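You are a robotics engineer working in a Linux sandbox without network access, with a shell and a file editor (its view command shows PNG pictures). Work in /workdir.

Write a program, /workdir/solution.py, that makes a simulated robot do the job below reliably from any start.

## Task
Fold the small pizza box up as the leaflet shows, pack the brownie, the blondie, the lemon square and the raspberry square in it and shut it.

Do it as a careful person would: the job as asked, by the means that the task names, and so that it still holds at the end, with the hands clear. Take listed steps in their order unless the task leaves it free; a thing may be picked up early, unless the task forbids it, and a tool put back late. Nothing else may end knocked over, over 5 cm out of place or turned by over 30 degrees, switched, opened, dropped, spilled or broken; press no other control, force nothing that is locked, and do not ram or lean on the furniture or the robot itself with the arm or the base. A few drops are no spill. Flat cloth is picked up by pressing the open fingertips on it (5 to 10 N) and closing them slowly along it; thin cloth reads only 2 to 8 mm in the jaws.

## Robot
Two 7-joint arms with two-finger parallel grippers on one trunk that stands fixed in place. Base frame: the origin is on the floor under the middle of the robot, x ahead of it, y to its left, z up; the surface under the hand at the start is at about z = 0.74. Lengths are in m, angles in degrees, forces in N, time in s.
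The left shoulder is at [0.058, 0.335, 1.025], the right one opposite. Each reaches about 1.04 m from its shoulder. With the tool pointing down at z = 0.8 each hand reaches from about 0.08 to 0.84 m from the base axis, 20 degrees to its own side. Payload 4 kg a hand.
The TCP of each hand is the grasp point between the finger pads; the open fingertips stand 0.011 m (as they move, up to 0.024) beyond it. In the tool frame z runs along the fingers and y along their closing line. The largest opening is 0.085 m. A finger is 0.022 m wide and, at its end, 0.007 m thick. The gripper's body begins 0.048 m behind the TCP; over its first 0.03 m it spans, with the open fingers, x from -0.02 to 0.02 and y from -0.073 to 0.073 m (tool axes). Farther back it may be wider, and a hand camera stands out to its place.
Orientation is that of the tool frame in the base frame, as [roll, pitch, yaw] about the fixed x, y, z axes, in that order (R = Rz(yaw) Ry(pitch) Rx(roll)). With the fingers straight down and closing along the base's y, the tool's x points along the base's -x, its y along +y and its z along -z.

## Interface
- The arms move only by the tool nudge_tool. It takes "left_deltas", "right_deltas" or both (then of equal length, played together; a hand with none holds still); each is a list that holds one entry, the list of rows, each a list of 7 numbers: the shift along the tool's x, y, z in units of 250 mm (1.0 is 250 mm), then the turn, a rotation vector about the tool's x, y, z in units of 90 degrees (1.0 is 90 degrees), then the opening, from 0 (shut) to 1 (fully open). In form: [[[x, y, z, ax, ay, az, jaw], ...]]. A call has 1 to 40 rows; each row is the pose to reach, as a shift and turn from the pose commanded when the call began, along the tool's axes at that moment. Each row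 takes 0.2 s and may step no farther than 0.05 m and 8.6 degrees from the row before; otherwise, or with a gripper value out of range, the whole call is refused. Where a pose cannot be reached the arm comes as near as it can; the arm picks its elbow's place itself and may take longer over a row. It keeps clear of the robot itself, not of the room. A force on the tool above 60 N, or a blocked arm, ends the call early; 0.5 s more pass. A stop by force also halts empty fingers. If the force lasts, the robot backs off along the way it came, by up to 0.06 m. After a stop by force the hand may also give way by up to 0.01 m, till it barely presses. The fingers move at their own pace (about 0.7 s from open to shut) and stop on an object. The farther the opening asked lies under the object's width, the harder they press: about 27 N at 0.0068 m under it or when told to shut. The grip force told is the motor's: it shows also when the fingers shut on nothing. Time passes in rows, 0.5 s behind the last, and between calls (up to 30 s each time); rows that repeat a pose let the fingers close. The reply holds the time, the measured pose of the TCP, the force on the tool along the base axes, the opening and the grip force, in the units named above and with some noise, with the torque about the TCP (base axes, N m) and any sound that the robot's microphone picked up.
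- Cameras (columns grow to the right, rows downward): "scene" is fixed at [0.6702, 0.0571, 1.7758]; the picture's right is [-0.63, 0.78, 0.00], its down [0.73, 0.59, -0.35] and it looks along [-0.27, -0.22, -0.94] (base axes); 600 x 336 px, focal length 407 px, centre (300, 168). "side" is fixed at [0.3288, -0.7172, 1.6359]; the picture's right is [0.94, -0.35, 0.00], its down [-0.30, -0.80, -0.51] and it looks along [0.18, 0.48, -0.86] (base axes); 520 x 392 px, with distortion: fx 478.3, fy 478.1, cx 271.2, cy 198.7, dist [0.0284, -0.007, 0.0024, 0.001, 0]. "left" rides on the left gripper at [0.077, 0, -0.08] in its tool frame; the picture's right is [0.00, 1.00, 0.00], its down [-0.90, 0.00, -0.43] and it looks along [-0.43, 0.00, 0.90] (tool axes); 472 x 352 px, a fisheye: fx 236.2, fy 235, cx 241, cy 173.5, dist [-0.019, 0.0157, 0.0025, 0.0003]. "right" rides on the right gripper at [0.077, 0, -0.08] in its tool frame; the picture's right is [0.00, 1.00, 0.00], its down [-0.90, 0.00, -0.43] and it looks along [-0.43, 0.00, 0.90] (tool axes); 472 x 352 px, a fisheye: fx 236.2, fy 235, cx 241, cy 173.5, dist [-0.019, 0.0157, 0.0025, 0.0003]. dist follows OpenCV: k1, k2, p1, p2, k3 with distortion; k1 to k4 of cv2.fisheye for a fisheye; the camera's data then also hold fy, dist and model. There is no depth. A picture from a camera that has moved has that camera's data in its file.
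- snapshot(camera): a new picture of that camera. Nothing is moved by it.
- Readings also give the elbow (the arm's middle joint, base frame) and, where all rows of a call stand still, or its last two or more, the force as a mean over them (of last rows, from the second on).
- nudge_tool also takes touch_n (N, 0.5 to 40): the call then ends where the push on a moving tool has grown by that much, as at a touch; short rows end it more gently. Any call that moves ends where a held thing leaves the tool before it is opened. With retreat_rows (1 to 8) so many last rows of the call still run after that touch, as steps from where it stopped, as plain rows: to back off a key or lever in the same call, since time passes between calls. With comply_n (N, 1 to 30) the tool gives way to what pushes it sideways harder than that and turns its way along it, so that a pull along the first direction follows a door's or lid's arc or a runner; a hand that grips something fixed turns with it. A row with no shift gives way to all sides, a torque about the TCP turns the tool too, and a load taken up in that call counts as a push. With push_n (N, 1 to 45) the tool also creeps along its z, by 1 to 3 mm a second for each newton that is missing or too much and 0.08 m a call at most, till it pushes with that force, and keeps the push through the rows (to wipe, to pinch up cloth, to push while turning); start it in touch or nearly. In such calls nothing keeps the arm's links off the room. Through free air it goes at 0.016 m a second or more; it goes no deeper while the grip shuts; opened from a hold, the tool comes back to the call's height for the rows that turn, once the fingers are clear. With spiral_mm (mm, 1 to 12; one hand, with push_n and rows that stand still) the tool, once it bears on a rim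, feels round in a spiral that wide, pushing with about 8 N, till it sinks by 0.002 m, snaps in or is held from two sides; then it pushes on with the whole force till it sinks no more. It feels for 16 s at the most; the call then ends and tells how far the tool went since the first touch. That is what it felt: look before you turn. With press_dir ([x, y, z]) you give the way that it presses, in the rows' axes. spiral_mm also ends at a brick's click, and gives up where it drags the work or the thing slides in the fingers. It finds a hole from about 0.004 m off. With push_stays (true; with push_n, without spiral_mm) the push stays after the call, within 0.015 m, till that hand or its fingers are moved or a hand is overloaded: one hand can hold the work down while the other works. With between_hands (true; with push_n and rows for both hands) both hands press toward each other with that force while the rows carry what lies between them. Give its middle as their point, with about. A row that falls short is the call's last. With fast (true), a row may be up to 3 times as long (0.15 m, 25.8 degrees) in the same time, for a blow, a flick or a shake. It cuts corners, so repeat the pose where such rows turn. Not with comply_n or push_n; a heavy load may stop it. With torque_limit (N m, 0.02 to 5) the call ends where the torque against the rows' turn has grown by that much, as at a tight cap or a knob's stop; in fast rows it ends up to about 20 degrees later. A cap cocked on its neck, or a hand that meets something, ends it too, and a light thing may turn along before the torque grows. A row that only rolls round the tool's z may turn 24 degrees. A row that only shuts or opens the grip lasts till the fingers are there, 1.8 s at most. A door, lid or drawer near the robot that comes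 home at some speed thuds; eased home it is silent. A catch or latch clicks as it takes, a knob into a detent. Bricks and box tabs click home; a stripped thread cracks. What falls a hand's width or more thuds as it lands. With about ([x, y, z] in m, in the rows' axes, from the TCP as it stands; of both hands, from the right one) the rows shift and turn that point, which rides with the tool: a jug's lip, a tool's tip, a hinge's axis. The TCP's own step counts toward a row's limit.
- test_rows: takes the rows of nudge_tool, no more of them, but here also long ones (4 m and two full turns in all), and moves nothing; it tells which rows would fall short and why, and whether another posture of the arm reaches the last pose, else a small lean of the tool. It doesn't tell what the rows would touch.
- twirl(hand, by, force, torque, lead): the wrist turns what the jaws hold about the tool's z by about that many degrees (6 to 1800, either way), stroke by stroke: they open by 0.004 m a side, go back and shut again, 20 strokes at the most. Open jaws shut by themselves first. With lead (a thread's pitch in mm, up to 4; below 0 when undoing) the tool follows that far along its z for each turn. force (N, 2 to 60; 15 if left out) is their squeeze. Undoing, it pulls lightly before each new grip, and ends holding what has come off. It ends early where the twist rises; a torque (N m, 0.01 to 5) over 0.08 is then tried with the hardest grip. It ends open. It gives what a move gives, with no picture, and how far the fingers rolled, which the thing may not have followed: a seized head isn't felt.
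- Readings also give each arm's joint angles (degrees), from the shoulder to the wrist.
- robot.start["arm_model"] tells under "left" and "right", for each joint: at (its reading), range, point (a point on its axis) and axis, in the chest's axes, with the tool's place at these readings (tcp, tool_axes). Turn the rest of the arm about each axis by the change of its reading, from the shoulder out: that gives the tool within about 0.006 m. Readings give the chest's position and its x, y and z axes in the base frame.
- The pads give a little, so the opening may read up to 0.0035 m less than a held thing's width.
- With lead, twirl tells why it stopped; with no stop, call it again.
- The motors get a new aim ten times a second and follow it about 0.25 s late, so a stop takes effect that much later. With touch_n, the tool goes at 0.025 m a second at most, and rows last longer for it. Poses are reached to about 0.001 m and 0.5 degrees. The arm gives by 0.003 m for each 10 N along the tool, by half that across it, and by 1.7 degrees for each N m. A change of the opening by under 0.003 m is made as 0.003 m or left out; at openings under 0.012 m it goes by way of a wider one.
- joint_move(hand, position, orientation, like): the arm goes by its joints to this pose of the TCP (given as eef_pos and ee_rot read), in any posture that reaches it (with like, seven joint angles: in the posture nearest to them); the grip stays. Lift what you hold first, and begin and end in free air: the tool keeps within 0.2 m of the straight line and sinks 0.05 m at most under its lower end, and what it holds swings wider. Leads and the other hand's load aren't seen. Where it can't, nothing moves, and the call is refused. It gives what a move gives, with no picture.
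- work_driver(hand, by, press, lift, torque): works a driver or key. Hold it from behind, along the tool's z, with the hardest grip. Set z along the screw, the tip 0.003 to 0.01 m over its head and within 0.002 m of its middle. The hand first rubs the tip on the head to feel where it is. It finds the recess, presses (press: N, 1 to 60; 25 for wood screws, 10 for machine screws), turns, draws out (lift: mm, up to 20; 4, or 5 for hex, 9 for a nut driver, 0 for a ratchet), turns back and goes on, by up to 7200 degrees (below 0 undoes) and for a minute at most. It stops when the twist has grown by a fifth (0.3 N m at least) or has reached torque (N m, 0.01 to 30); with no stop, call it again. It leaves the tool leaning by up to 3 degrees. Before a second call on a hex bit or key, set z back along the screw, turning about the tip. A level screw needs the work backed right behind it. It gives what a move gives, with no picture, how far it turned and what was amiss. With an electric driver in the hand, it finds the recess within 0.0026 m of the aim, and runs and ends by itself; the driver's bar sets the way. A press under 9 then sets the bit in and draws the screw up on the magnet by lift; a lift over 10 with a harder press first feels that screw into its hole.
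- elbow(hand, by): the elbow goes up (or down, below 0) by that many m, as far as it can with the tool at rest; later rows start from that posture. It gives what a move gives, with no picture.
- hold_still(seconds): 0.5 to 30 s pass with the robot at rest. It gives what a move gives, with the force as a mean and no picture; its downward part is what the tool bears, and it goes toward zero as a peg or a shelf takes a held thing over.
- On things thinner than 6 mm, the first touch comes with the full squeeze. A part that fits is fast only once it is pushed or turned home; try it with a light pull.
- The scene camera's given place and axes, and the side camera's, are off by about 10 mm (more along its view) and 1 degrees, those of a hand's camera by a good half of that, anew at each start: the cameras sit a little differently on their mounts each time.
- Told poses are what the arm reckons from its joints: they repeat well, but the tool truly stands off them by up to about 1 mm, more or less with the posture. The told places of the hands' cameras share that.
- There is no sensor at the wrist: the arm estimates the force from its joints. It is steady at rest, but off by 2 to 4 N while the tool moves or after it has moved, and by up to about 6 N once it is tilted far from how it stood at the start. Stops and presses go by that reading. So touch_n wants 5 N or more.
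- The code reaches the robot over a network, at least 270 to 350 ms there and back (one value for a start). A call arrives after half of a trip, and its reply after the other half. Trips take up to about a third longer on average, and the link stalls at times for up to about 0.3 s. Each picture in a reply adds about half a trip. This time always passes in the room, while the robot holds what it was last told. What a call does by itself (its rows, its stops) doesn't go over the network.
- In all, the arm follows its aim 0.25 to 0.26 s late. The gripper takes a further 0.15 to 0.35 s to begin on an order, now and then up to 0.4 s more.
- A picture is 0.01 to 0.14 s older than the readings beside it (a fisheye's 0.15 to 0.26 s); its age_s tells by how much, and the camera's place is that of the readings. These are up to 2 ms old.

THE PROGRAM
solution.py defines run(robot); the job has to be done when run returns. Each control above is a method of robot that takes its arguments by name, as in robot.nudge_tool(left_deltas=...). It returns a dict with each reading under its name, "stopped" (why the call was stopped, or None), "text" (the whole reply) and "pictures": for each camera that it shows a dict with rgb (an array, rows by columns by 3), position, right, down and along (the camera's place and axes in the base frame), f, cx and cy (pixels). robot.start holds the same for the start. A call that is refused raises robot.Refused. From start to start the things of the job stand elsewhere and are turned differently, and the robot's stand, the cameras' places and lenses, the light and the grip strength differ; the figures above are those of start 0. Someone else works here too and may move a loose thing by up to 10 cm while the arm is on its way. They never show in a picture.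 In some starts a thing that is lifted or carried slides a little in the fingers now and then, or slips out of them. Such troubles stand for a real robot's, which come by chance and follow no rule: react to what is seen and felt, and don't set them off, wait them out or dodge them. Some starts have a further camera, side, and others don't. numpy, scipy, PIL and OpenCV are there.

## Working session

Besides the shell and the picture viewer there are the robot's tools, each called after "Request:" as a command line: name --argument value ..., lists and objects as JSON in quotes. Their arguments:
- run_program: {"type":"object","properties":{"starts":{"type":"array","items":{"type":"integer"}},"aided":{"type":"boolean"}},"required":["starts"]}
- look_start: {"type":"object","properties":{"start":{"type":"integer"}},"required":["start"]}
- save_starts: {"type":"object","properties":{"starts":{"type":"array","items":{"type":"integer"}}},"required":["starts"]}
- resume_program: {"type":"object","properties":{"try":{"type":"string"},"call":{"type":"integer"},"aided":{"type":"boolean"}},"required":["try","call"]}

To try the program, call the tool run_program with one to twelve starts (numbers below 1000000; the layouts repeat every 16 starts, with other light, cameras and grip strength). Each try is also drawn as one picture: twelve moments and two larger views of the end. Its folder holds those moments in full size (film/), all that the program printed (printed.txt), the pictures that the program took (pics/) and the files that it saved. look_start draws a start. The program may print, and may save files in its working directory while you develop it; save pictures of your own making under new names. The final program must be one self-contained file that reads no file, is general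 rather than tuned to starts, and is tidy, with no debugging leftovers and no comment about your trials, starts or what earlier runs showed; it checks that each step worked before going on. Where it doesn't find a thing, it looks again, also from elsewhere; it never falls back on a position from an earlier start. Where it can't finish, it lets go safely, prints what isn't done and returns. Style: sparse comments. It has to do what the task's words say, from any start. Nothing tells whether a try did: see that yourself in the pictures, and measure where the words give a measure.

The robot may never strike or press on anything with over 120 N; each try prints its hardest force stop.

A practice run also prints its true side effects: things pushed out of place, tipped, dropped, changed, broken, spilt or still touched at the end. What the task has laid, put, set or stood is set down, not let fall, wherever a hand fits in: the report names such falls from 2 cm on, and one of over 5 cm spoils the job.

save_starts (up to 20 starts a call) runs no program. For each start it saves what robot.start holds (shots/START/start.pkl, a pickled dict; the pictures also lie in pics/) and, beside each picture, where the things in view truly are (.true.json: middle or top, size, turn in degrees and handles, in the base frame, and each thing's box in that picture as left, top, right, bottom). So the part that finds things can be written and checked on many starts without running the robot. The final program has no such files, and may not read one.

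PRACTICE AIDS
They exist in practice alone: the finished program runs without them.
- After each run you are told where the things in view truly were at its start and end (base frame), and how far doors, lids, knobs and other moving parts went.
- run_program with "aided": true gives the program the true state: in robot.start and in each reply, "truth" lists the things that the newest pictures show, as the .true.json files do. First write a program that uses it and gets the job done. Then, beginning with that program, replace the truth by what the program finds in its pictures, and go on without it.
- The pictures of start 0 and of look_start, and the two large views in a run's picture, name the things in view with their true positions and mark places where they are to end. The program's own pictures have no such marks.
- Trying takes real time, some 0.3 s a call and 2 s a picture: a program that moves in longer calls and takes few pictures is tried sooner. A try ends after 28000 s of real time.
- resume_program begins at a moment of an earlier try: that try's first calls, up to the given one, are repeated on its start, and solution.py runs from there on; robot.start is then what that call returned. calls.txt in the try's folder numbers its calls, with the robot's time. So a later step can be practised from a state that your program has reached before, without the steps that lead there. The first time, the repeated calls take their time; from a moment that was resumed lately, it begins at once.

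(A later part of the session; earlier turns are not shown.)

Request:
run_program --starts '[0]' --aided true

```text
start 0: the program ran to its end; ended at 58 s after 46 calls; force stops 0; side effects: none; picture: runs/002_start0/film.png
truly, at the start (base frame, m): small pizza box middle [0.404, -0.208, 0.741], turned -162.0 degrees; brownie middle [0.428, 0.1, 0.762], turned 12.0 degrees; small pizza box inside top [0.404, -0.209, 0.743], turned -162.0 degrees; blondie middle [0.513, 0.114, 0.762], turned 5.0 degrees; lemon square middle [0.412, 0.199, 0.762], turned 7.0 degrees; raspberry square middle [0.497, 0.213, 0.762], turned 14.0 degrees; small pizza box left side middle [0.51, -0.172, 0.741], turned to 0.0 degrees (shut 90.0, open 0.0); small pizza box left back ear middle [0.547, -0.283, 0.741], turned to 0.0 degrees (shut 90.0, open 0.0); small pizza box back wall middle [0.441, -0.319, 0.741], turned to -0.0 degrees (shut 90.0, open 0.0); small pizza box left front ear middle [0.473, -0.061, 0.741], turned to -0.0 degrees (shut 90.0, open 0.0); small pizza box front wall middle [0.367, -0.096, 0.741], turned to -0.0 degrees (shut 90.0, open 0.0); pizza box leaflet middle [0.76, -0.247, 0.873], turned -80.0 degrees; small pizza box left lid wing middle [0.574, -0.396, 0.741], turned to 0.0 degrees (shut 90.0, open 0.0); small pizza box wall top middle [0.358, -0.069, 0.741], turned to -0.0 degrees (shut 90.0, open 0.0); small pizza box right side middle [0.297, -0.243, 0.741], turned to 0.0 degrees (shut 90.0, open 0.0); small pizza box lid middle [0.476, -0.425, 0.741], turned to 0.0 degrees (shut 90.0, open 0.0)
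truly, at the end (base frame, m): small pizza box middle [0.404, -0.208, 0.741], turned -162.0 degrees; brownie middle [0.428, 0.1, 0.762], turned 12.0 degrees; small pizza box inside top [0.404, -0.209, 0.743], turned -162.0 degrees; blondie middle [0.513, 0.114, 0.762], turned 5.0 degrees; lemon square middle [0.412, 0.199, 0.762], turned 7.0 degrees; raspberry square middle [0.497, 0.213, 0.762], turned 14.0 degrees; small pizza box back wall middle [0.441, -0.319, 0.741], turned to -0.0 degrees (shut 90.0, open 0.0); small pizza box left back ear middle [0.547, -0.283, 0.741], turned to 0.0 degrees (shut 90.0, open 0.0); small pizza box left side middle [0.51, -0.172, 0.741], turned to 0.0 degrees (shut 90.0, open 0.0); small pizza box right back ear middle [0.334, -0.354, 0.741], turned to 0.0 degrees (shut 90.0, open 0.0); small pizza box right side middle [0.297, -0.243, 0.741], turned to 0.0 degrees (shut 90.0, open 0.0); small pizza box lid middle [0.476, -0.425, 0.741], turned to 0.0 degrees (shut 90.0, open 0.0); small pizza box left lid wing middle [0.574, -0.396, 0.741], turned to 0.0 degrees (shut 90.0, open 0.0); small pizza box front wall middle [0.367, -0.096, 0.741], turned to -0.0 degrees (shut 90.0, open 0.0); small pizza box right lid wing middle [0.38, -0.46, 0.741], turned to 0.0 degrees (shut 90.0, open 0.0); small pizza box left front ear middle [0.473, -0.061, 0.741], turned to -0.0 degrees (shut 90.0, open 0.0)
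truly, parts that move: small pizza box left side turns from 90 (shut) to 0 (open) degrees: 0 at the start, 0 to 0 on the way, 0 at the end; small pizza box left back ear turns from 90 (shut) to 0 (open) degrees: 0 at the start, 0 to 0 on the way, 0 at the end; small pizza box back wall turns from 90 (shut) to 0 (open) degrees: -0 at the start, -0 to -0 on the way, -0 at the end; small pizza box left front ear turns from 90 (shut) to 0 (open) degrees: -0 at the start, -0 to -0 on the way, -0 at the end; small pizza box front wall turns from 90 (shut) to 0 (open) degrees: -0 at the start, -0 to -0 on the way, -0 at the end; small pizza box left lid wing turns from 90 (shut) to 0 (open) degrees: 0 at the start, 0 to 0 on the way, 0 at the end; small pizza box wall top turns from 90 (shut) to 0 (open) degrees: -0 at the start, -0 to -0 on the way, -0 at the end; small pizza box right side turns from 90 (shut) to 0 (open) degrees: 0 at the start, 0 to 0 on the way, 0 at the end
time: 2.3
left_eef_pos: [0.4743, 0.2653, 1.0727]
left_ee_rot: [180.0, 0.0, -179.9]
left_wrist_force: [0.1, -1.4, 0.2]
left_torque: [0.23, 0.02, -0.04]
left_grip_width: 0.0853
left_gripper_force: 0.1
left_joint angles: [-26.5, 22.3, -52.2, 82.8, 17.5, 83.4, 154.4]
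left_elbow: [0.1948, 0.406, 1.416]
right_eef_pos: [0.6657, -0.1116, 0.9514]
right_ee_rot: [-179.9, 39.8, -170.1]
right_wrist_force: [-1.1, 0.1, -0.4]
right_torque: [-0.09, -0.1, -0.05]
right_grip_width: 0.0853
right_gripper_force: 0.2
right_joint angles: [7.3, 32.4, -25.1, 99.4, 67.1, 24.2, 108.8]
right_elbow: [0.282, -0.3081, 1.3822]
right joints allow a turn about the tool's z of: [360.0, -70.0]
chest position: [0.0001, 0.0, 1.0246]
chest axes: [[1.0, 0.0, 0.0], [0.0, 1.0, 0.0], [0.0, 0.0, 1.0]]
[]
taken
```

```bash
cd /workdir; ls -R runs/002_start0 | head -70; cat runs/002_start0/calls.txt | head -8; cat > cam.py <<'E'
import numpy as np, cv2
def project(c,P):
    P=np.asarray(P,float); d=P-np.asarray(c['position'])
    x=d@np.asarray(c['right']); y=d@np.asarray(c['down']); z=d@np.asarray(c['along'])
    fy=c.get('fy',c['f'])
    if c.get('model')=='fisheye':
        r=np.hypot(x,y); t=np.arctan2(r,z); k=c['dist']; t2=t*t
        s=t*(1+t2*(k[0]+t2*(k[1]+t2*(k[2]+t2*k[3]))))/np.maximum(r,1e-9)
        u,v=x*s,y*s
    else:
        u,v=x/z,y/z
        if 'dist' in c:
            k1,k2,p1,p2,k3=c['dist']; r2=u*u+v*v; s=1+r2*(k1+r2*(k2+r2*k3))
            u,v=u*s+2*p1*u*v+p2*(r2+2*u*u), v*s+p1*(r2+2*v*v)+2*p2*u*v
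    return np.stack([c['cx']+c['f']*u,c['cy']+fy*v],-1)
def rect(c,o,ex,ey,xr,yr,res):
    xs=np.arange(xr[0],xr[1],res); ys=np.arange(yr[1],yr[0],-res)
    X,Y=np.meshgrid(xs,ys)
    uv=project(c,np.asarray(o)+X[...,None]*ex+Y[...,None]*ey).astype(np.float32)
    return cv2.remap(c['rgb'],uv[...,0]-0.5,uv[...,1]-0.5,cv2.INTER_CUBIC)
E
python3 -c "
import pickle,cv2,numpy as np
from cam import *
P=pickle.load(open('runs/002_start0/pics.pkl','rb'))
ims=[cv2.resize(p['rgb'],None,fx=1,fy=1) for p in P]+[P[0]['rgb']*0]
cv2.imwrite('pics/a.png',np.vstack([np.hstack(ims[i*4:i*4+4]) for i in range(4)])[...,::-1])
"
```

```text
runs/002_start0:
calls.txt
film
film.png
pics
pics.pkl
printed.txt
solution.py

runs/002_start0/film:
00_0s.png
01_6s.png
02_13s.png
03_18s.png
04_23s.png
05_30s.png
06_36s.png
07_42s.png
08_48s.png
09_53s.png
10_58s.png
11_58s.png

runs/002_start0/pics:
000_left.json
000_left.png
000_right.json
000_right.png
000_scene.json
000_scene.png
000_side.json
000_side.png
003_right.json
003_right.png
007_right.json
007_right.png
010_right.json
010_right.png
014_right.json
014_right.png
018_right.json
018_right.png
021_right.json
021_right.png
025_right.json
025_right.png
028_right.json
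028_right.png
033_right.json
033_right.png
037_right.json
037_right.png
041_right.json
041_right.png
044_right.json
044_right.png
048_right.json
048_right.png
052_right.json
052_right.png
055_right.json
055_right.png
1 2.3 s nudge_tool
2 3.6 s hold_still
3 3.9 s snapshot
4 6.2 s nudge_tool
5 7.5 s hold_still
6 7.8 s snapshot
7 9.5 s nudge_tool
8 10.8 s hold_still
```

View /workdir/pics/a.png

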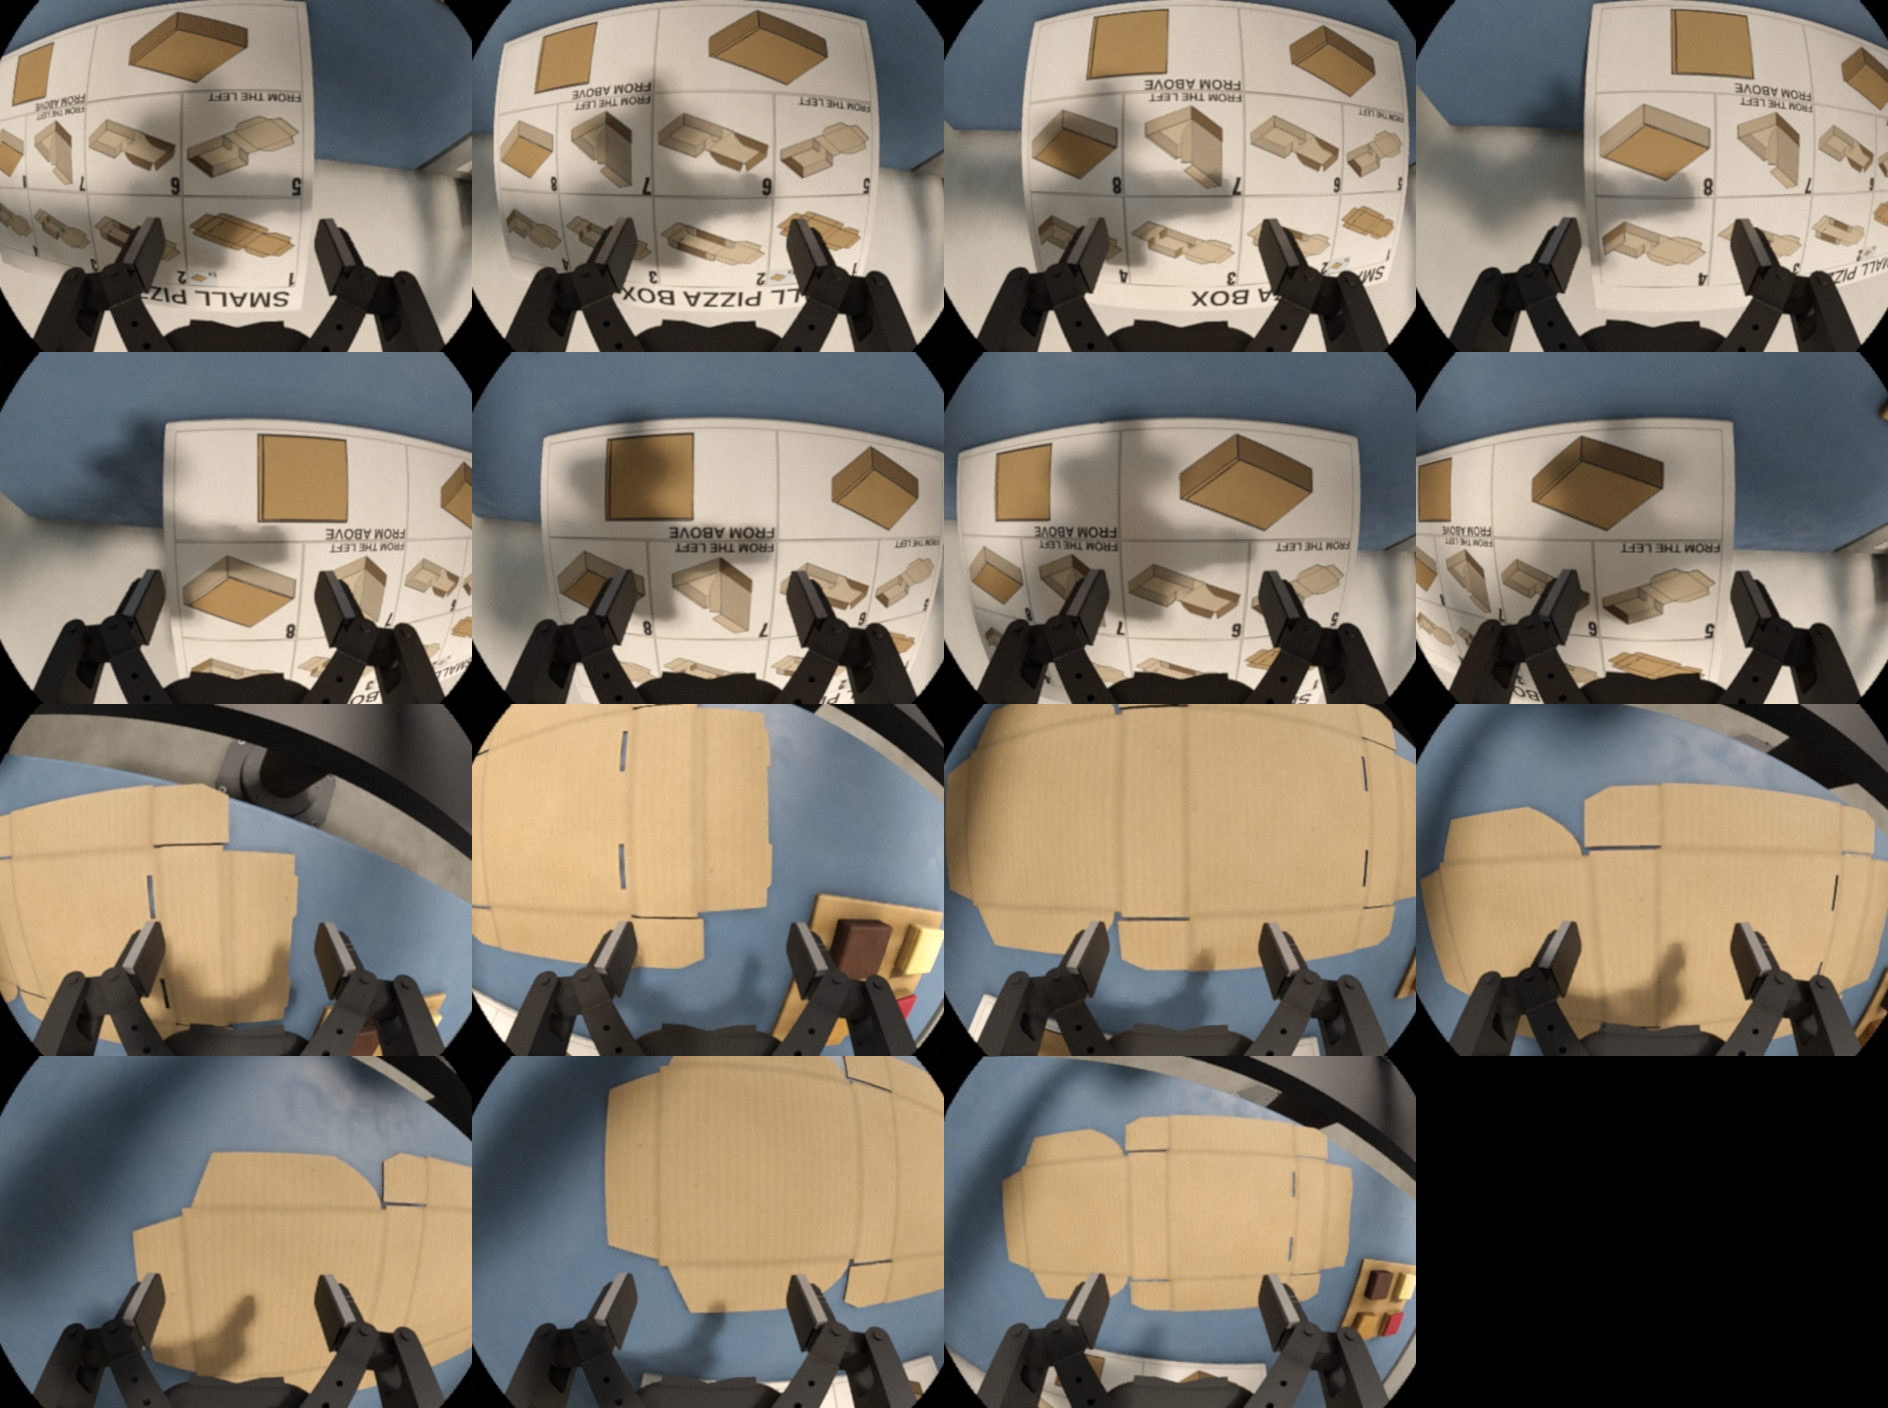

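```bash
cd /workdir; python3 -c "
import pickle,cv2,numpy as np
from cam import *
P=pickle.load(open('runs/002_start0/pics.pkl','rb'))
a=np.radians(10); f=np.array([np.cos(a),np.sin(a),0]); l=np.array([-np.sin(a),np.cos(a),0]); Z=np.array([0,0,1.])
c=np.array([0.76,-0.247,0.873])-f*0.048
up=f*np.sin(np.radians(20))+Z*np.cos(np.radians(20))
ims=[rect(P[i],c,-l,up,(u-0.065,u+0.065),(-0.06,0.14),0.00028) for i,u in zip(range(4),[-0.15,-0.05,0.05,0.15])]
cv2.imwrite('pics/a.png',np.hstack(ims)[...,::-1])
a=np.radians(-162); B=np.array([[np.cos(a),-np.sin(a),0],[np.sin(a),np.cos(a),0],[0,0,1]]); c=np.array([0.404,-0.208,0.743])
im=rect(P[14],c,B[:,1],-B[:,0],(-0.22,0.38),(-0.16,0.16),0.00033)
cv2.imwrite('pics/b.png',im[...,::-1])
"
```

```text
(no output)
```

View /workdir/pics/a.png

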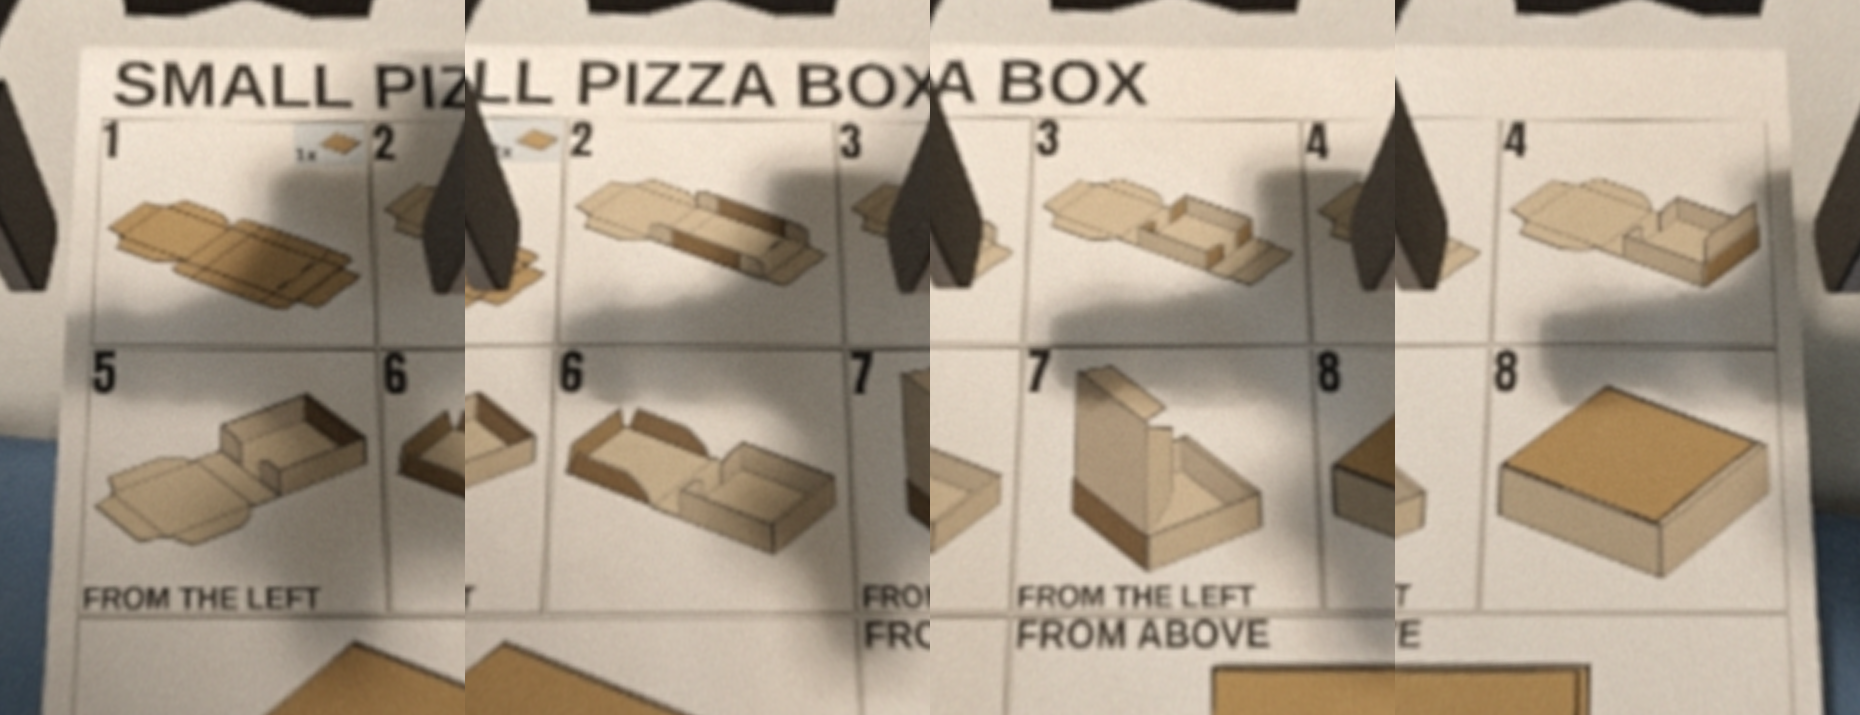

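View /workdir/pics/b.png

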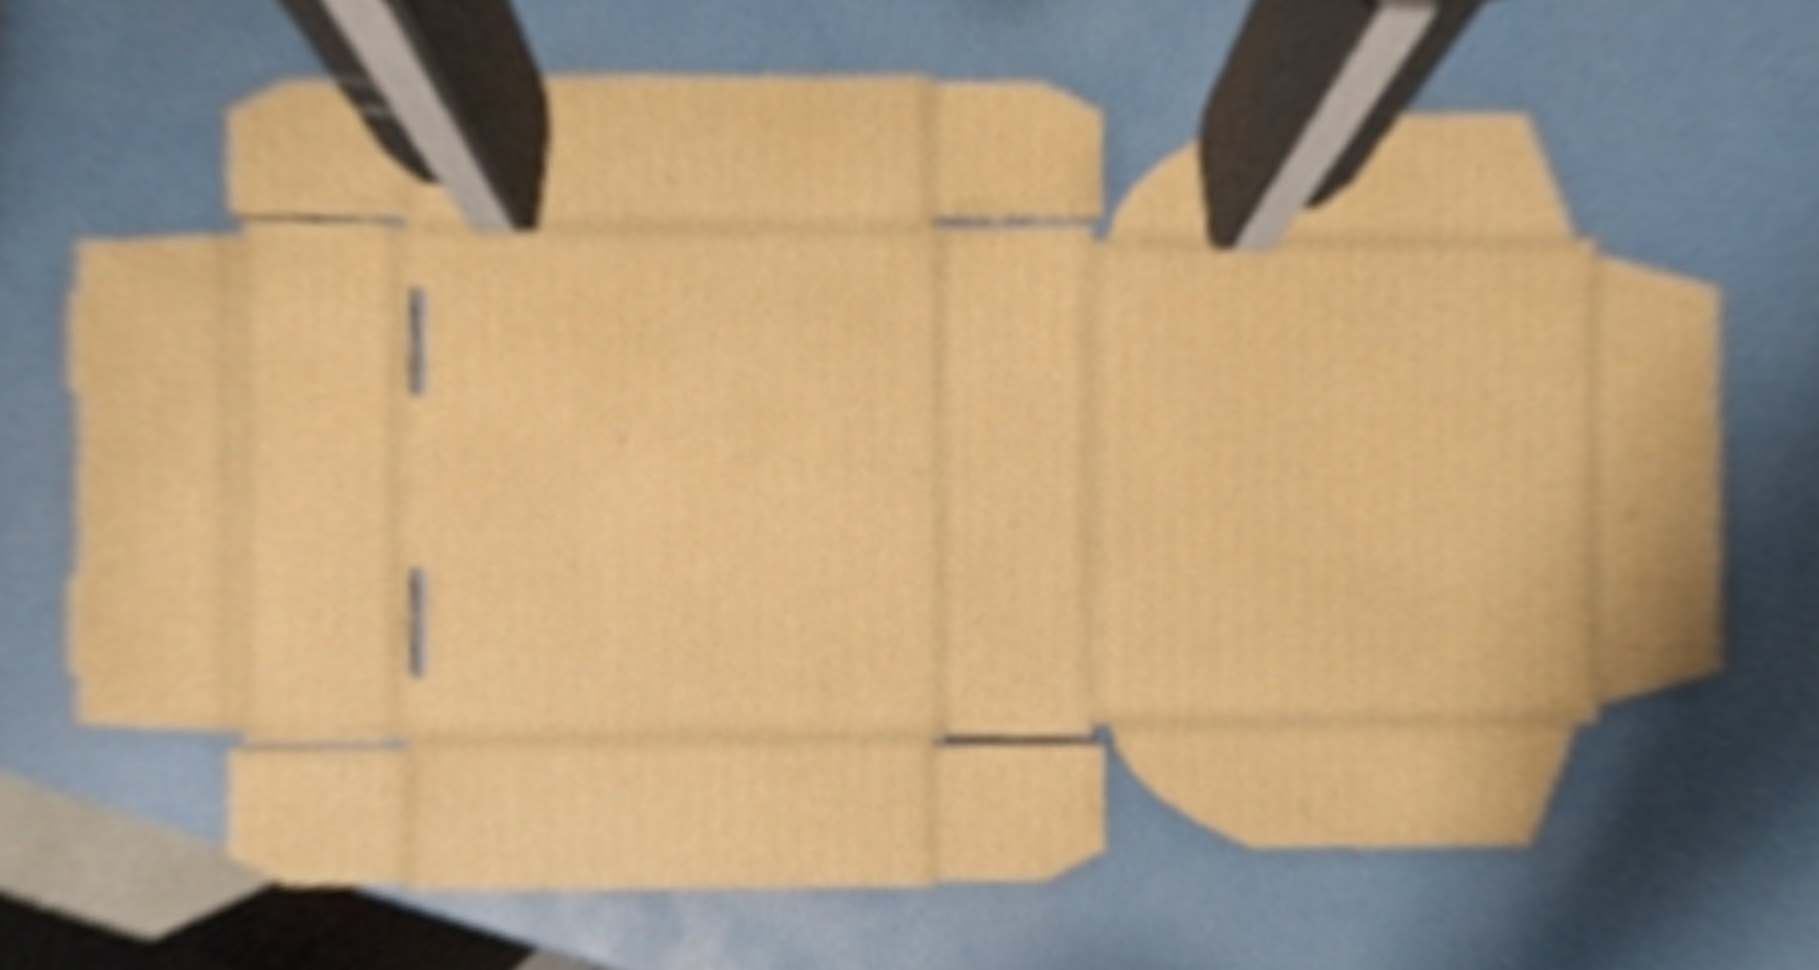

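```bash
cd /workdir
python3 -c "
import pickle,cv2,numpy as np
from cam import *
ims=[]
for s in range(16):
    d=pickle.load(open(f'shots/{s}/start.pkl','rb'))
    out=None
    for c in ['side','scene']:
        im=rect(d['pictures'][c],[0,0,0.74],np.array([0,-1.,0]),np.array([1.,0,0]),(-0.55,0.75),(0.1,1.0),0.0027)
        if out is None: out=im
        else:
            sat=lambda a:cv2.GaussianBlur(cv2.cvtColor(a,cv2.COLOR_RGB2HSV)[...,1].astype(float)*(a.max(2)>50),(0,0),3)
            m=(sat(im)>sat(out)*0.6)
            out[m]=im[m]
    out=np.ascontiguousarray(out)
    for x in np.arange(0.2,1,0.2): cv2.line(out,(0,int((1-x)/0.0027)),(8,int((1-x)/0.0027)),(255,0,0),1)
    cv2.line(out,(int(.55/0.0027),320),(int(.55/0.0027),334),(255,0,0),2)
    cv2.putText(out,str(s),(15,25),0,1,(255,0,0),2)
    ims.append(out)
cv2.imwrite('pics/a.png',np.vstack([np.hstack(ims[i*4:i*4+4]) for i in range(4)])[...,::-1])
"
```

```text
(no output)
```

View /workdir/pics/a.png

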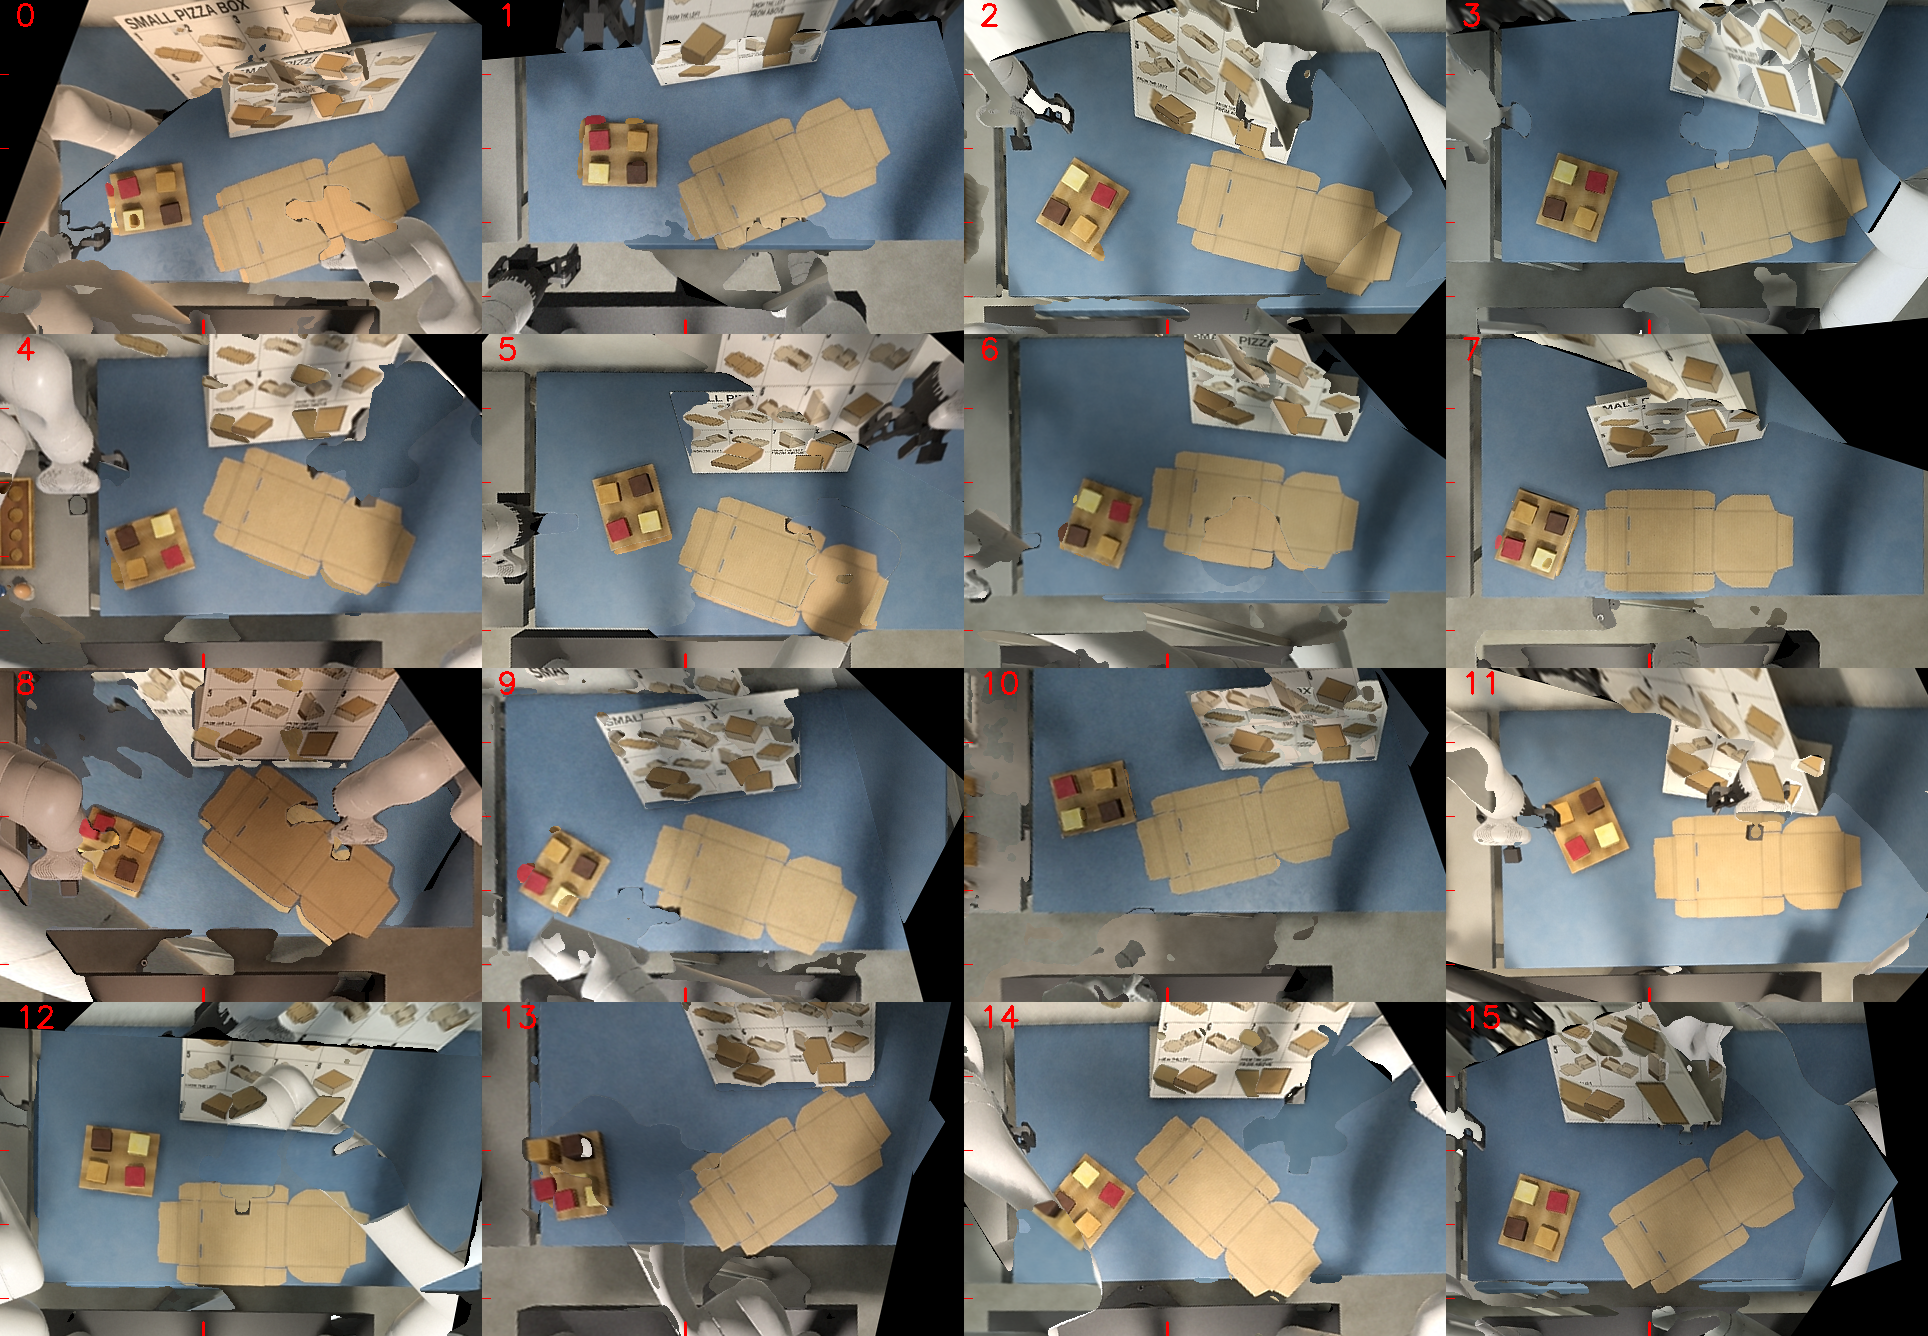

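```bash
cd /workdir; mkdir -p dev; cat > dev/lib.py <<'E'
import pickle
import numpy as np
import cv2
from scipy.spatial.transform import Rotation as Ro
np.set_printoptions(suppress=True, precision=4, linewidth=200)
X, Y, Z = np.eye(3)
HANDS = ('left', 'right')

def rot(axis, deg):
    return Ro.from_rotvec(np.asarray(axis, float) * np.radians(deg)).as_matrix()

def reach(w):
    return 0.011 + np.sqrt(0.0575 ** 2 - (w / 2 - 0.0057) ** 2) - 0.044

def down(yaw):
    """tool pointing down, camera side (tool x) at this heading"""
    return rot(Z, yaw) @ np.diag([1., -1., -1.])

class Bot:
    def __init__(s, robot):
        s.r = robot; s.last = robot.start; s.cmd = {}; s.n = 0; s.pics = []
        for h in HANDS:
            s.cmd[h] = s.meas(h) + (s.last[h + '_grip_width'],)
    def meas(s, h):
        return np.array(s.last[h + '_eef_pos']), Ro.from_euler('xyz', s.last[h + '_ee_rot'], degrees=True).as_matrix()
    def sync(s, h):
        s.cmd[h] = s.meas(h) + (s.cmd[h][2],)
    def force(s, h):
        return np.array(s.last[h + '_wrist_force'])
    def call(s, name, **kw):
        s.n += 1
        r = getattr(s.r, name)(**kw)
        if 'left_eef_pos' in r: s.last = r
        return r
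    def move(s, step=0.04, turn=8, rest=0, **kw):
        paths = {h: kw.pop(h) for h in HANDS if h in kw}
        paths = {h: [p] if isinstance(p, tuple) else p for h, p in paths.items()}
        rows = {h: [] for h in paths}; cur = {h: s.cmd[h] for h in paths}
        for i in range(max(map(len, paths.values()))):
            nxt = {h: p[min(i, len(p) - 1)] for h, p in paths.items()}
            rv = {h: Ro.from_matrix(cur[h][1].T @ nxt[h][1]).as_rotvec() for h in paths}
            n = int(np.ceil(max(max(np.linalg.norm(nxt[h][0] - cur[h][0]) / step, np.degrees(np.linalg.norm(rv[h])) / turn, 1e-3) for h in paths)))
            for h in paths:
                for k in range(1, n + 1):
                    rows[h].append((cur[h][0] + (nxt[h][0] - cur[h][0]) * k / n, cur[h][1] @ Ro.from_rotvec(rv[h] * k / n).as_matrix(), nxt[h][2]))
            cur = nxt
        for h in rows: rows[h] += [rows[h][-1]] * rest
        total = len(next(iter(rows.values())))
        i = 0
        while i < total:
            j = i + 1
            while j < min(total, i + 40) and all(Ro.from_matrix(s.cmd[h][1].T @ rows[h][j][1]).magnitude() < 2.9 for h in rows): j += 1
            args = {}
            for h in rows:
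                p0, R0, _ = s.cmd[h]
                args[h + '_deltas'] = [[[float(v) for v in np.r_[R0.T @ (p - p0) / 0.25, Ro.from_matrix(R0.T @ R).as_rotvec(degrees=True) / 90, np.clip(w / 0.085, 0, 1)]] for p, R, w in rows[h][i:j]]]
            r = s.call('nudge_tool', **args, **kw)
            for h in rows:
                s.cmd[h] = rows[h][j - 1]
                if r['stopped'] or 'push_n' in kw: s.sync(h)
            if r['stopped']: break
            i = j
        return r
    def shift(s, h, d, w=None, **kw):
        p, R, w0 = s.cmd[h]
        return s.move(**{h: (p + np.asarray(d, float), R, w0 if w is None else w)}, **kw)
    def snap(s, c, tag=''):
        r = s.call('snapshot', camera=c); p = dict(r['pictures'][c]); p['tag'] = tag; p['cam'] = c; p['truth'] = r.get('truth')
        s.pics.append(p); s.truth = r.get('truth'); return p
    def say(s, tag, extra=False):
        L = s.last
        print(f"[{s.n}] {tag} t={L['time']}", *[f"| {h[0]} {np.array(L[h+'_eef_pos'])} e{np.round((s.meas(h)[0]-s.cmd[h][0])*1000,1)} F{np.array(L[h+'_wrist_force'])} w{L[h+'_grip_width']} g{L[h+'_gripper_force']}" for h in HANDS], L['stopped'] or '')
        std = ('time', 'left_', 'right_', 'chest', 'left joints', 'right joints', 'truth')
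        for l in L['text'].split('\n'):
            if not l.startswith(std): print('      >', l[:300])
    def angles(s, t=None):
        t = t or s.last.get('truth')
        t = t['things'] if isinstance(t, dict) else t
        print('      ', {d['name'][16:] or 'box': d.get('now', (d.get('centre'), d.get('yaw'), d.get('tilt'))) for d in t if d['name'].startswith('small') and 'inside' not in d['name']})

def tip(p, R, w, off=(0, 0)):
    """pose with the point `off` (tool x, y) of the fingertips' end plane at p"""
    return (np.asarray(p, float) - R @ np.array([off[0], off[1], reach(w)]), R, w)
E
cat > dev/e1.py <<'E'
def run(robot):
    b = Bot(robot)
    print(type(robot.start['truth']))
    c = np.array([0.441, -0.032, 0.74]); B = rot(Z, 179)
    P = lambda x, y, z: c + B @ [x, y, z]
    # hold: left hand, open along box x, leaning to the front
    Rh = B @ rot(X, 25) @ down(-90)
    b.move(left=[tip(P(0.02, -0.04, 0.15), Rh, 0.05)], right=tip(P(-0.1, 0.12, 0.25), B @ down(0), 0.06)); b.say('over')
    b.move(left=tip(P(0.02, -0.04, 0.02), Rh, 0.05)); b.say('near')
    b.shift('left', -Z * 0.025, touch_n=8); b.say('hold')
    Rf = B @ rot(X, -0) @ rot(Y, -8) @ down(90)
    w = 0.05
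    s = np.sign((B.T @ Rf)[0, 1]) * -1
    off = (0, s * w / 2)
    b.move(right=tip(P(-0.145, 0.04, 0.1), Rf, w, off)); b.say('r over')
    b.move(right=tip(P(-0.145, 0.04, 0.012), Rf, w, off)); b.say('r near')
    b.shift('right', -Z * 0.02, touch_n=6); b.say('table')
    b.call('hold_still', seconds=0.5); b.say('still')
    b.shift('right', Z * 0.0015); b.say('up')
    b.snap('right', 'edge'); b.angles(b.truth)
    b.shift('right', B @ X * 0.012, touch_n=5, step=0.001); b.say('edge'); b.angles()
    p, R, _ = b.cmd['right']; t0 = p + R @ [0, off[1], reach(w)]
    print('tip', B.T @ (t0 - c))
    L = 0.0516
    for a0, a1 in [(0, 15), (15, 30), (30, 45), (45, 60)]:
        path = [tip(t0 + B @ [L - (L - 0.003 * a / 45) * np.cos(np.radians(a)), 0, (L - 0.003 * a / 45) * np.sin(np.radians(a))], Rf, w, off) for a in np.linspace(a0, a1, 6)[1:]]
        b.move(right=path, rest=2); b.say(f'arc {a1}'); b.angles()
        b.snap('right', f'arc{a1}'); b.angles(b.truth)
    b.shift('right', B @ [-0.03, 0, 0.03]); b.say('off')
    b.snap('right', 'off'); b.angles(b.truth)
    b.snap('side'); b.snap('scene'); b.snap('left')
    pickle.dump(b.pics, open('pics.pkl', 'wb'))
E
cat dev/lib.py dev/e1.py > solution.py
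cat > sheet.py <<'E'
import sys,pickle,cv2,numpy as np,glob
d=sorted(glob.glob(f'runs/{sys.argv[1]}*'))[-1]
P=pickle.load(open(d+'/pics.pkl','rb'))
if len(sys.argv)>2: P=[P[i] for i in eval(sys.argv[2])]
nc=int(sys.argv[3]) if len(sys.argv)>3 else 4
sc=float(sys.argv[4]) if len(sys.argv)>4 else 0.85
W,H=int(472*sc),int(352*sc)
ims=[]
for p in P:
    im=cv2.resize(p['rgb'],(W,H),interpolation=cv2.INTER_CUBIC if sc>1 else cv2.INTER_AREA).copy(); cv2.putText(im,p['cam'][:2]+' '+p['tag'],(4,16),0,0.55,(255,255,0),2); ims.append(im)
while len(ims)%nc: ims.append(ims[0]*0)
cv2.imwrite('pics/a.png',np.vstack([np.hstack(ims[i:i+nc]) for i in range(0,len(ims),nc)])[...,::-1])
E
```

```text
(no output)
```

Request:
run_program --starts '[7]' --aided true

```text
start 7: the program ran to its end; ended at 37 s after 23 calls; force stops 0; side effects: bake box is still touched; picture: runs/003_start7/film.png
truly, at the start (base frame, m): small pizza box middle [0.441, -0.032, 0.741], turned 179.0 degrees; brownie middle [0.495, 0.243, 0.762], turned 73.0 degrees; small pizza box inside top [0.441, -0.033, 0.743], turned 179.0 degrees; blondie middle [0.524, 0.324, 0.762], turned 66.0 degrees; lemon square middle [0.401, 0.276, 0.762], turned 68.0 degrees; raspberry square middle [0.429, 0.357, 0.762], turned 75.0 degrees; small pizza box right side middle [0.328, -0.031, 0.741], turned to 0.0 degrees (shut 90.0, open 0.0); small pizza box right front ear middle [0.33, 0.087, 0.741], turned to -0.0 degrees (shut 90.0, open 0.0); small pizza box front wall middle [0.442, 0.086, 0.741], turned to -0.0 degrees (shut 90.0, open 0.0); small pizza box right back ear middle [0.327, -0.147, 0.741], turned to 0.0 degrees (shut 90.0, open 0.0); small pizza box back wall middle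 [0.439, -0.149, 0.741], turned to -0.0 degrees (shut 90.0, open 0.0); small pizza box wall top middle [0.442, 0.115, 0.741], turned to -0.0 degrees (shut 90.0, open 0.0); small pizza box left side middle [0.553, -0.033, 0.741], turned to 0.0 degrees (shut 90.0, open 0.0); small pizza box inner wall middle [0.442, 0.143, 0.741], turned to 0.0 degrees (shut 90.0, open 0.0); small pizza box left front ear middle [0.554, 0.085, 0.741], turned to -0.0 degrees (shut 90.0, open 0.0); boiled egg middle [0.356, 0.648, 0.771], turned -90.0 degrees
truly, at the end (base frame, m): small pizza box middle [0.441, -0.032, 0.741], turned 179.0 degrees; brownie middle [0.495, 0.243, 0.762], turned 73.0 degrees; small pizza box inside top [0.441, -0.033, 0.743], turned 179.0 degrees; blondie middle [0.524, 0.324, 0.762], turned 66.0 degrees; lemon square middle [0.401, 0.276, 0.762], turned 68.0 degrees; raspberry square middle [0.429, 0.357, 0.762], turned 75.0 degrees; small pizza box front wall middle [0.442, 0.086, 0.741], turned to -0.0 degrees (shut 90.0, open 0.0); small pizza box wall top middle [0.442, 0.115, 0.741], turned to 0.0 degrees (shut 90.0, open 0.0); small pizza box right side middle [0.328, -0.031, 0.741], turned to -0.0 degrees (shut 90.0, open 0.0); small pizza box right front ear middle [0.33, 0.087, 0.741], turned to 0.0 degrees (shut 90.0, open 0.0); small pizza box inner wall middle [0.442, 0.143, 0.741], turned to 0.0 degrees (shut 90.0, open 0.0); small pizza box left back ear middle [0.551, -0.149, 0.741], turned to -0.0 degrees (shut 90.0, open 0.0); small pizza box left side middle [0.553, -0.033, 0.741], turned to -0.0 degrees (shut 90.0, open 0.0); small pizza box left front ear middle [0.554, 0.085, 0.741], turned to 0.0 degrees (shut 90.0, open 0.0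); small pizza box back wall middle [0.439, -0.149, 0.741], turned to -0.0 degrees (shut 90.0, open 0.0); small pizza box right back ear middle [0.327, -0.147, 0.741], turned to -0.0 degrees (shut 90.0, open 0.0)
truly, parts that move: small pizza box right side turns from 90 (shut) to 0 (open) degrees: 0 at the start, 0 to 0 on the way, -0 at the end; small pizza box right front ear turns from 90 (shut) to 0 (open) degrees: -0 at the start, -0 to -0 on the way, 0 at the end; small pizza box front wall turns from 90 (shut) to 0 (open) degrees: -0 at the start, -0 to -0 on the way, -0 at the end; small pizza box right back ear turns from 90 (shut) to 0 (open) degrees: 0 at the start, 0 to 0 on the way, -0 at the end; small pizza box back wall turns from 90 (shut) to 0 (open) degrees: -0 at the start, -0 to -0 on the way, -0 at the end; small pizza box wall top turns from 90 (shut) to 0 (open) degrees: -0 at the start, -0 to -0 on the way, 0 at the end; small pizza box left side turns from 90 (shut) to 0 (open) degrees: 0 at the start, 0 to 0 on the way, -0 at the end; small pizza box inner wall turns from 90 (shut) to 0 (open) degrees: 0 at the start, 0 to 0 on the way, 0 at the end
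7.3 | l [0.4226 0.0169 0.7663] e[-0.2 -0.3  0.1] F[-0.8 -0.6  0.5] w0.0504 g0.1 | r [ 0.5387 -0.0909  0.8201] e[ -4.1 -17.1  37.4] F[ 1.2 -0.4 -1.1] w0.0504 g0.0 
       {'box': ([0.441, -0.032, 0.741], 179.0, 0), 'front wall': -0.0, 'left back ear': -0.0, 'left side': -0.0, 'wall top': 0.0, 'right side': -0.0, 'right front ear': 0.0, 'inner wall': 0.0, 'back wall': -0.0, 'left front ear': 0.0, 'left lid wing': 0.0}
       {'box': ([0.441, -0.032, 0.741], 179.0, 0), 'front wall': -0.0, 'left back ear': -0.0, 'left side': -0.0, 'wall top': 0.0, 'right side': -0.0, 'right front ear': 0.0, 'inner wall': 0.0, 'back wall': -0.0, 'left front ear': 0.0, 'left lid wing': 0.0}
[15] arc 45 t=30.2 | l [0.4226 0.0169 0.7663] e[-0.2 -0.3  0.1] F[-0.6 -0.6  0.4] w0.0504 g0.3 | r [ 0.5311 -0.0865  0.8295] e[ -3.1 -12.9  37.2] F[ 0.1 -0.3 -0.6] w0.0504 g0.0 
       {'box': ([0.441, -0.032, 0.741], 179.0, 0), 'front wall': -0.0, 'wall top': 0.0, 'left side': -0.0, 'right side': -0.0, 'left back ear': -0.0, 'right front ear': 0.0, 'inner wall': 0.0, 'back wall': -0.0, 'left front ear': 0.0, 'right back ear': -0.0}
       {'box': ([0.441, -0.032, 0.741], 179.0, 0), 'front wall': -0.0, 'wall top': 0.0, 'left side': -0.0, 'right side': -0.0, 'left back ear': -0.0, 'right front ear': 0.0, 'inner wall': 0.0, 'back wall': -0.0, 'left front ear': 0.0, 'right back ear': -0.0}
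[17] arc 60 t=33.0 | l [0.4226 0.0169 0.7663] e[-0.2 -0.3  0.1] F[-0.7 -0.7  0.5] w0.0504 g0.6 | r [ 0.5214 -0.0815  0.8362] e[-2.3 -8.1 37. ] F[ 0.6 -0.9 -1.2] w0.0504 g0.1 
       {'box': ([0.441, -0.032, 0.741], 179.0, 0), 'front wall': -0.0, 'wall top': 0.0, 'right side': -0.0, 'left side': -0.0, 'right front ear': 0.0, 'left back ear': -0.0, 'inner wall': 0.0, 'back wall': -0.0, 'left front ear': 0.0, 'right back ear': -0.0}
       {'box': ([0.441, -0.032, 0.741], 179.0, 0), 'front wall': -0.0, 'wall top': 0.0, 'right side': -0.0, 'left side': -0.0, 'right front ear': 0.0, 'left back ear': -0.0, 'inner wall': 0.0, 'back wall': -0.0, 'left front ear': 0.0, 'right back ear': -0.0}
[19] off t=34.9 | l [0.4226 0.0169 0.7663] e[-0.2 -0.3  0.1] F[-0.7 -0.5  0.3] w0.0504 g0.3 | r [ 0.5478 -0.0935  0.867 ] e[ -5.9 -19.5  37.8] F[-1.3 -1.  -0.8] w0.0504 g0.0 
       {'box': ([0.441, -0.032, 0.741], 179.0, 0), 'front wall': -0.0, 'wall top': 0.0, 'right side': -0.0, 'right front ear': 0.0, 'inner wall': 0.0, 'left back ear': -0.0, 'left side': -0.0, 'left front ear': 0.0, 'back wall': -0.0, 'right back ear': -0.0}
```

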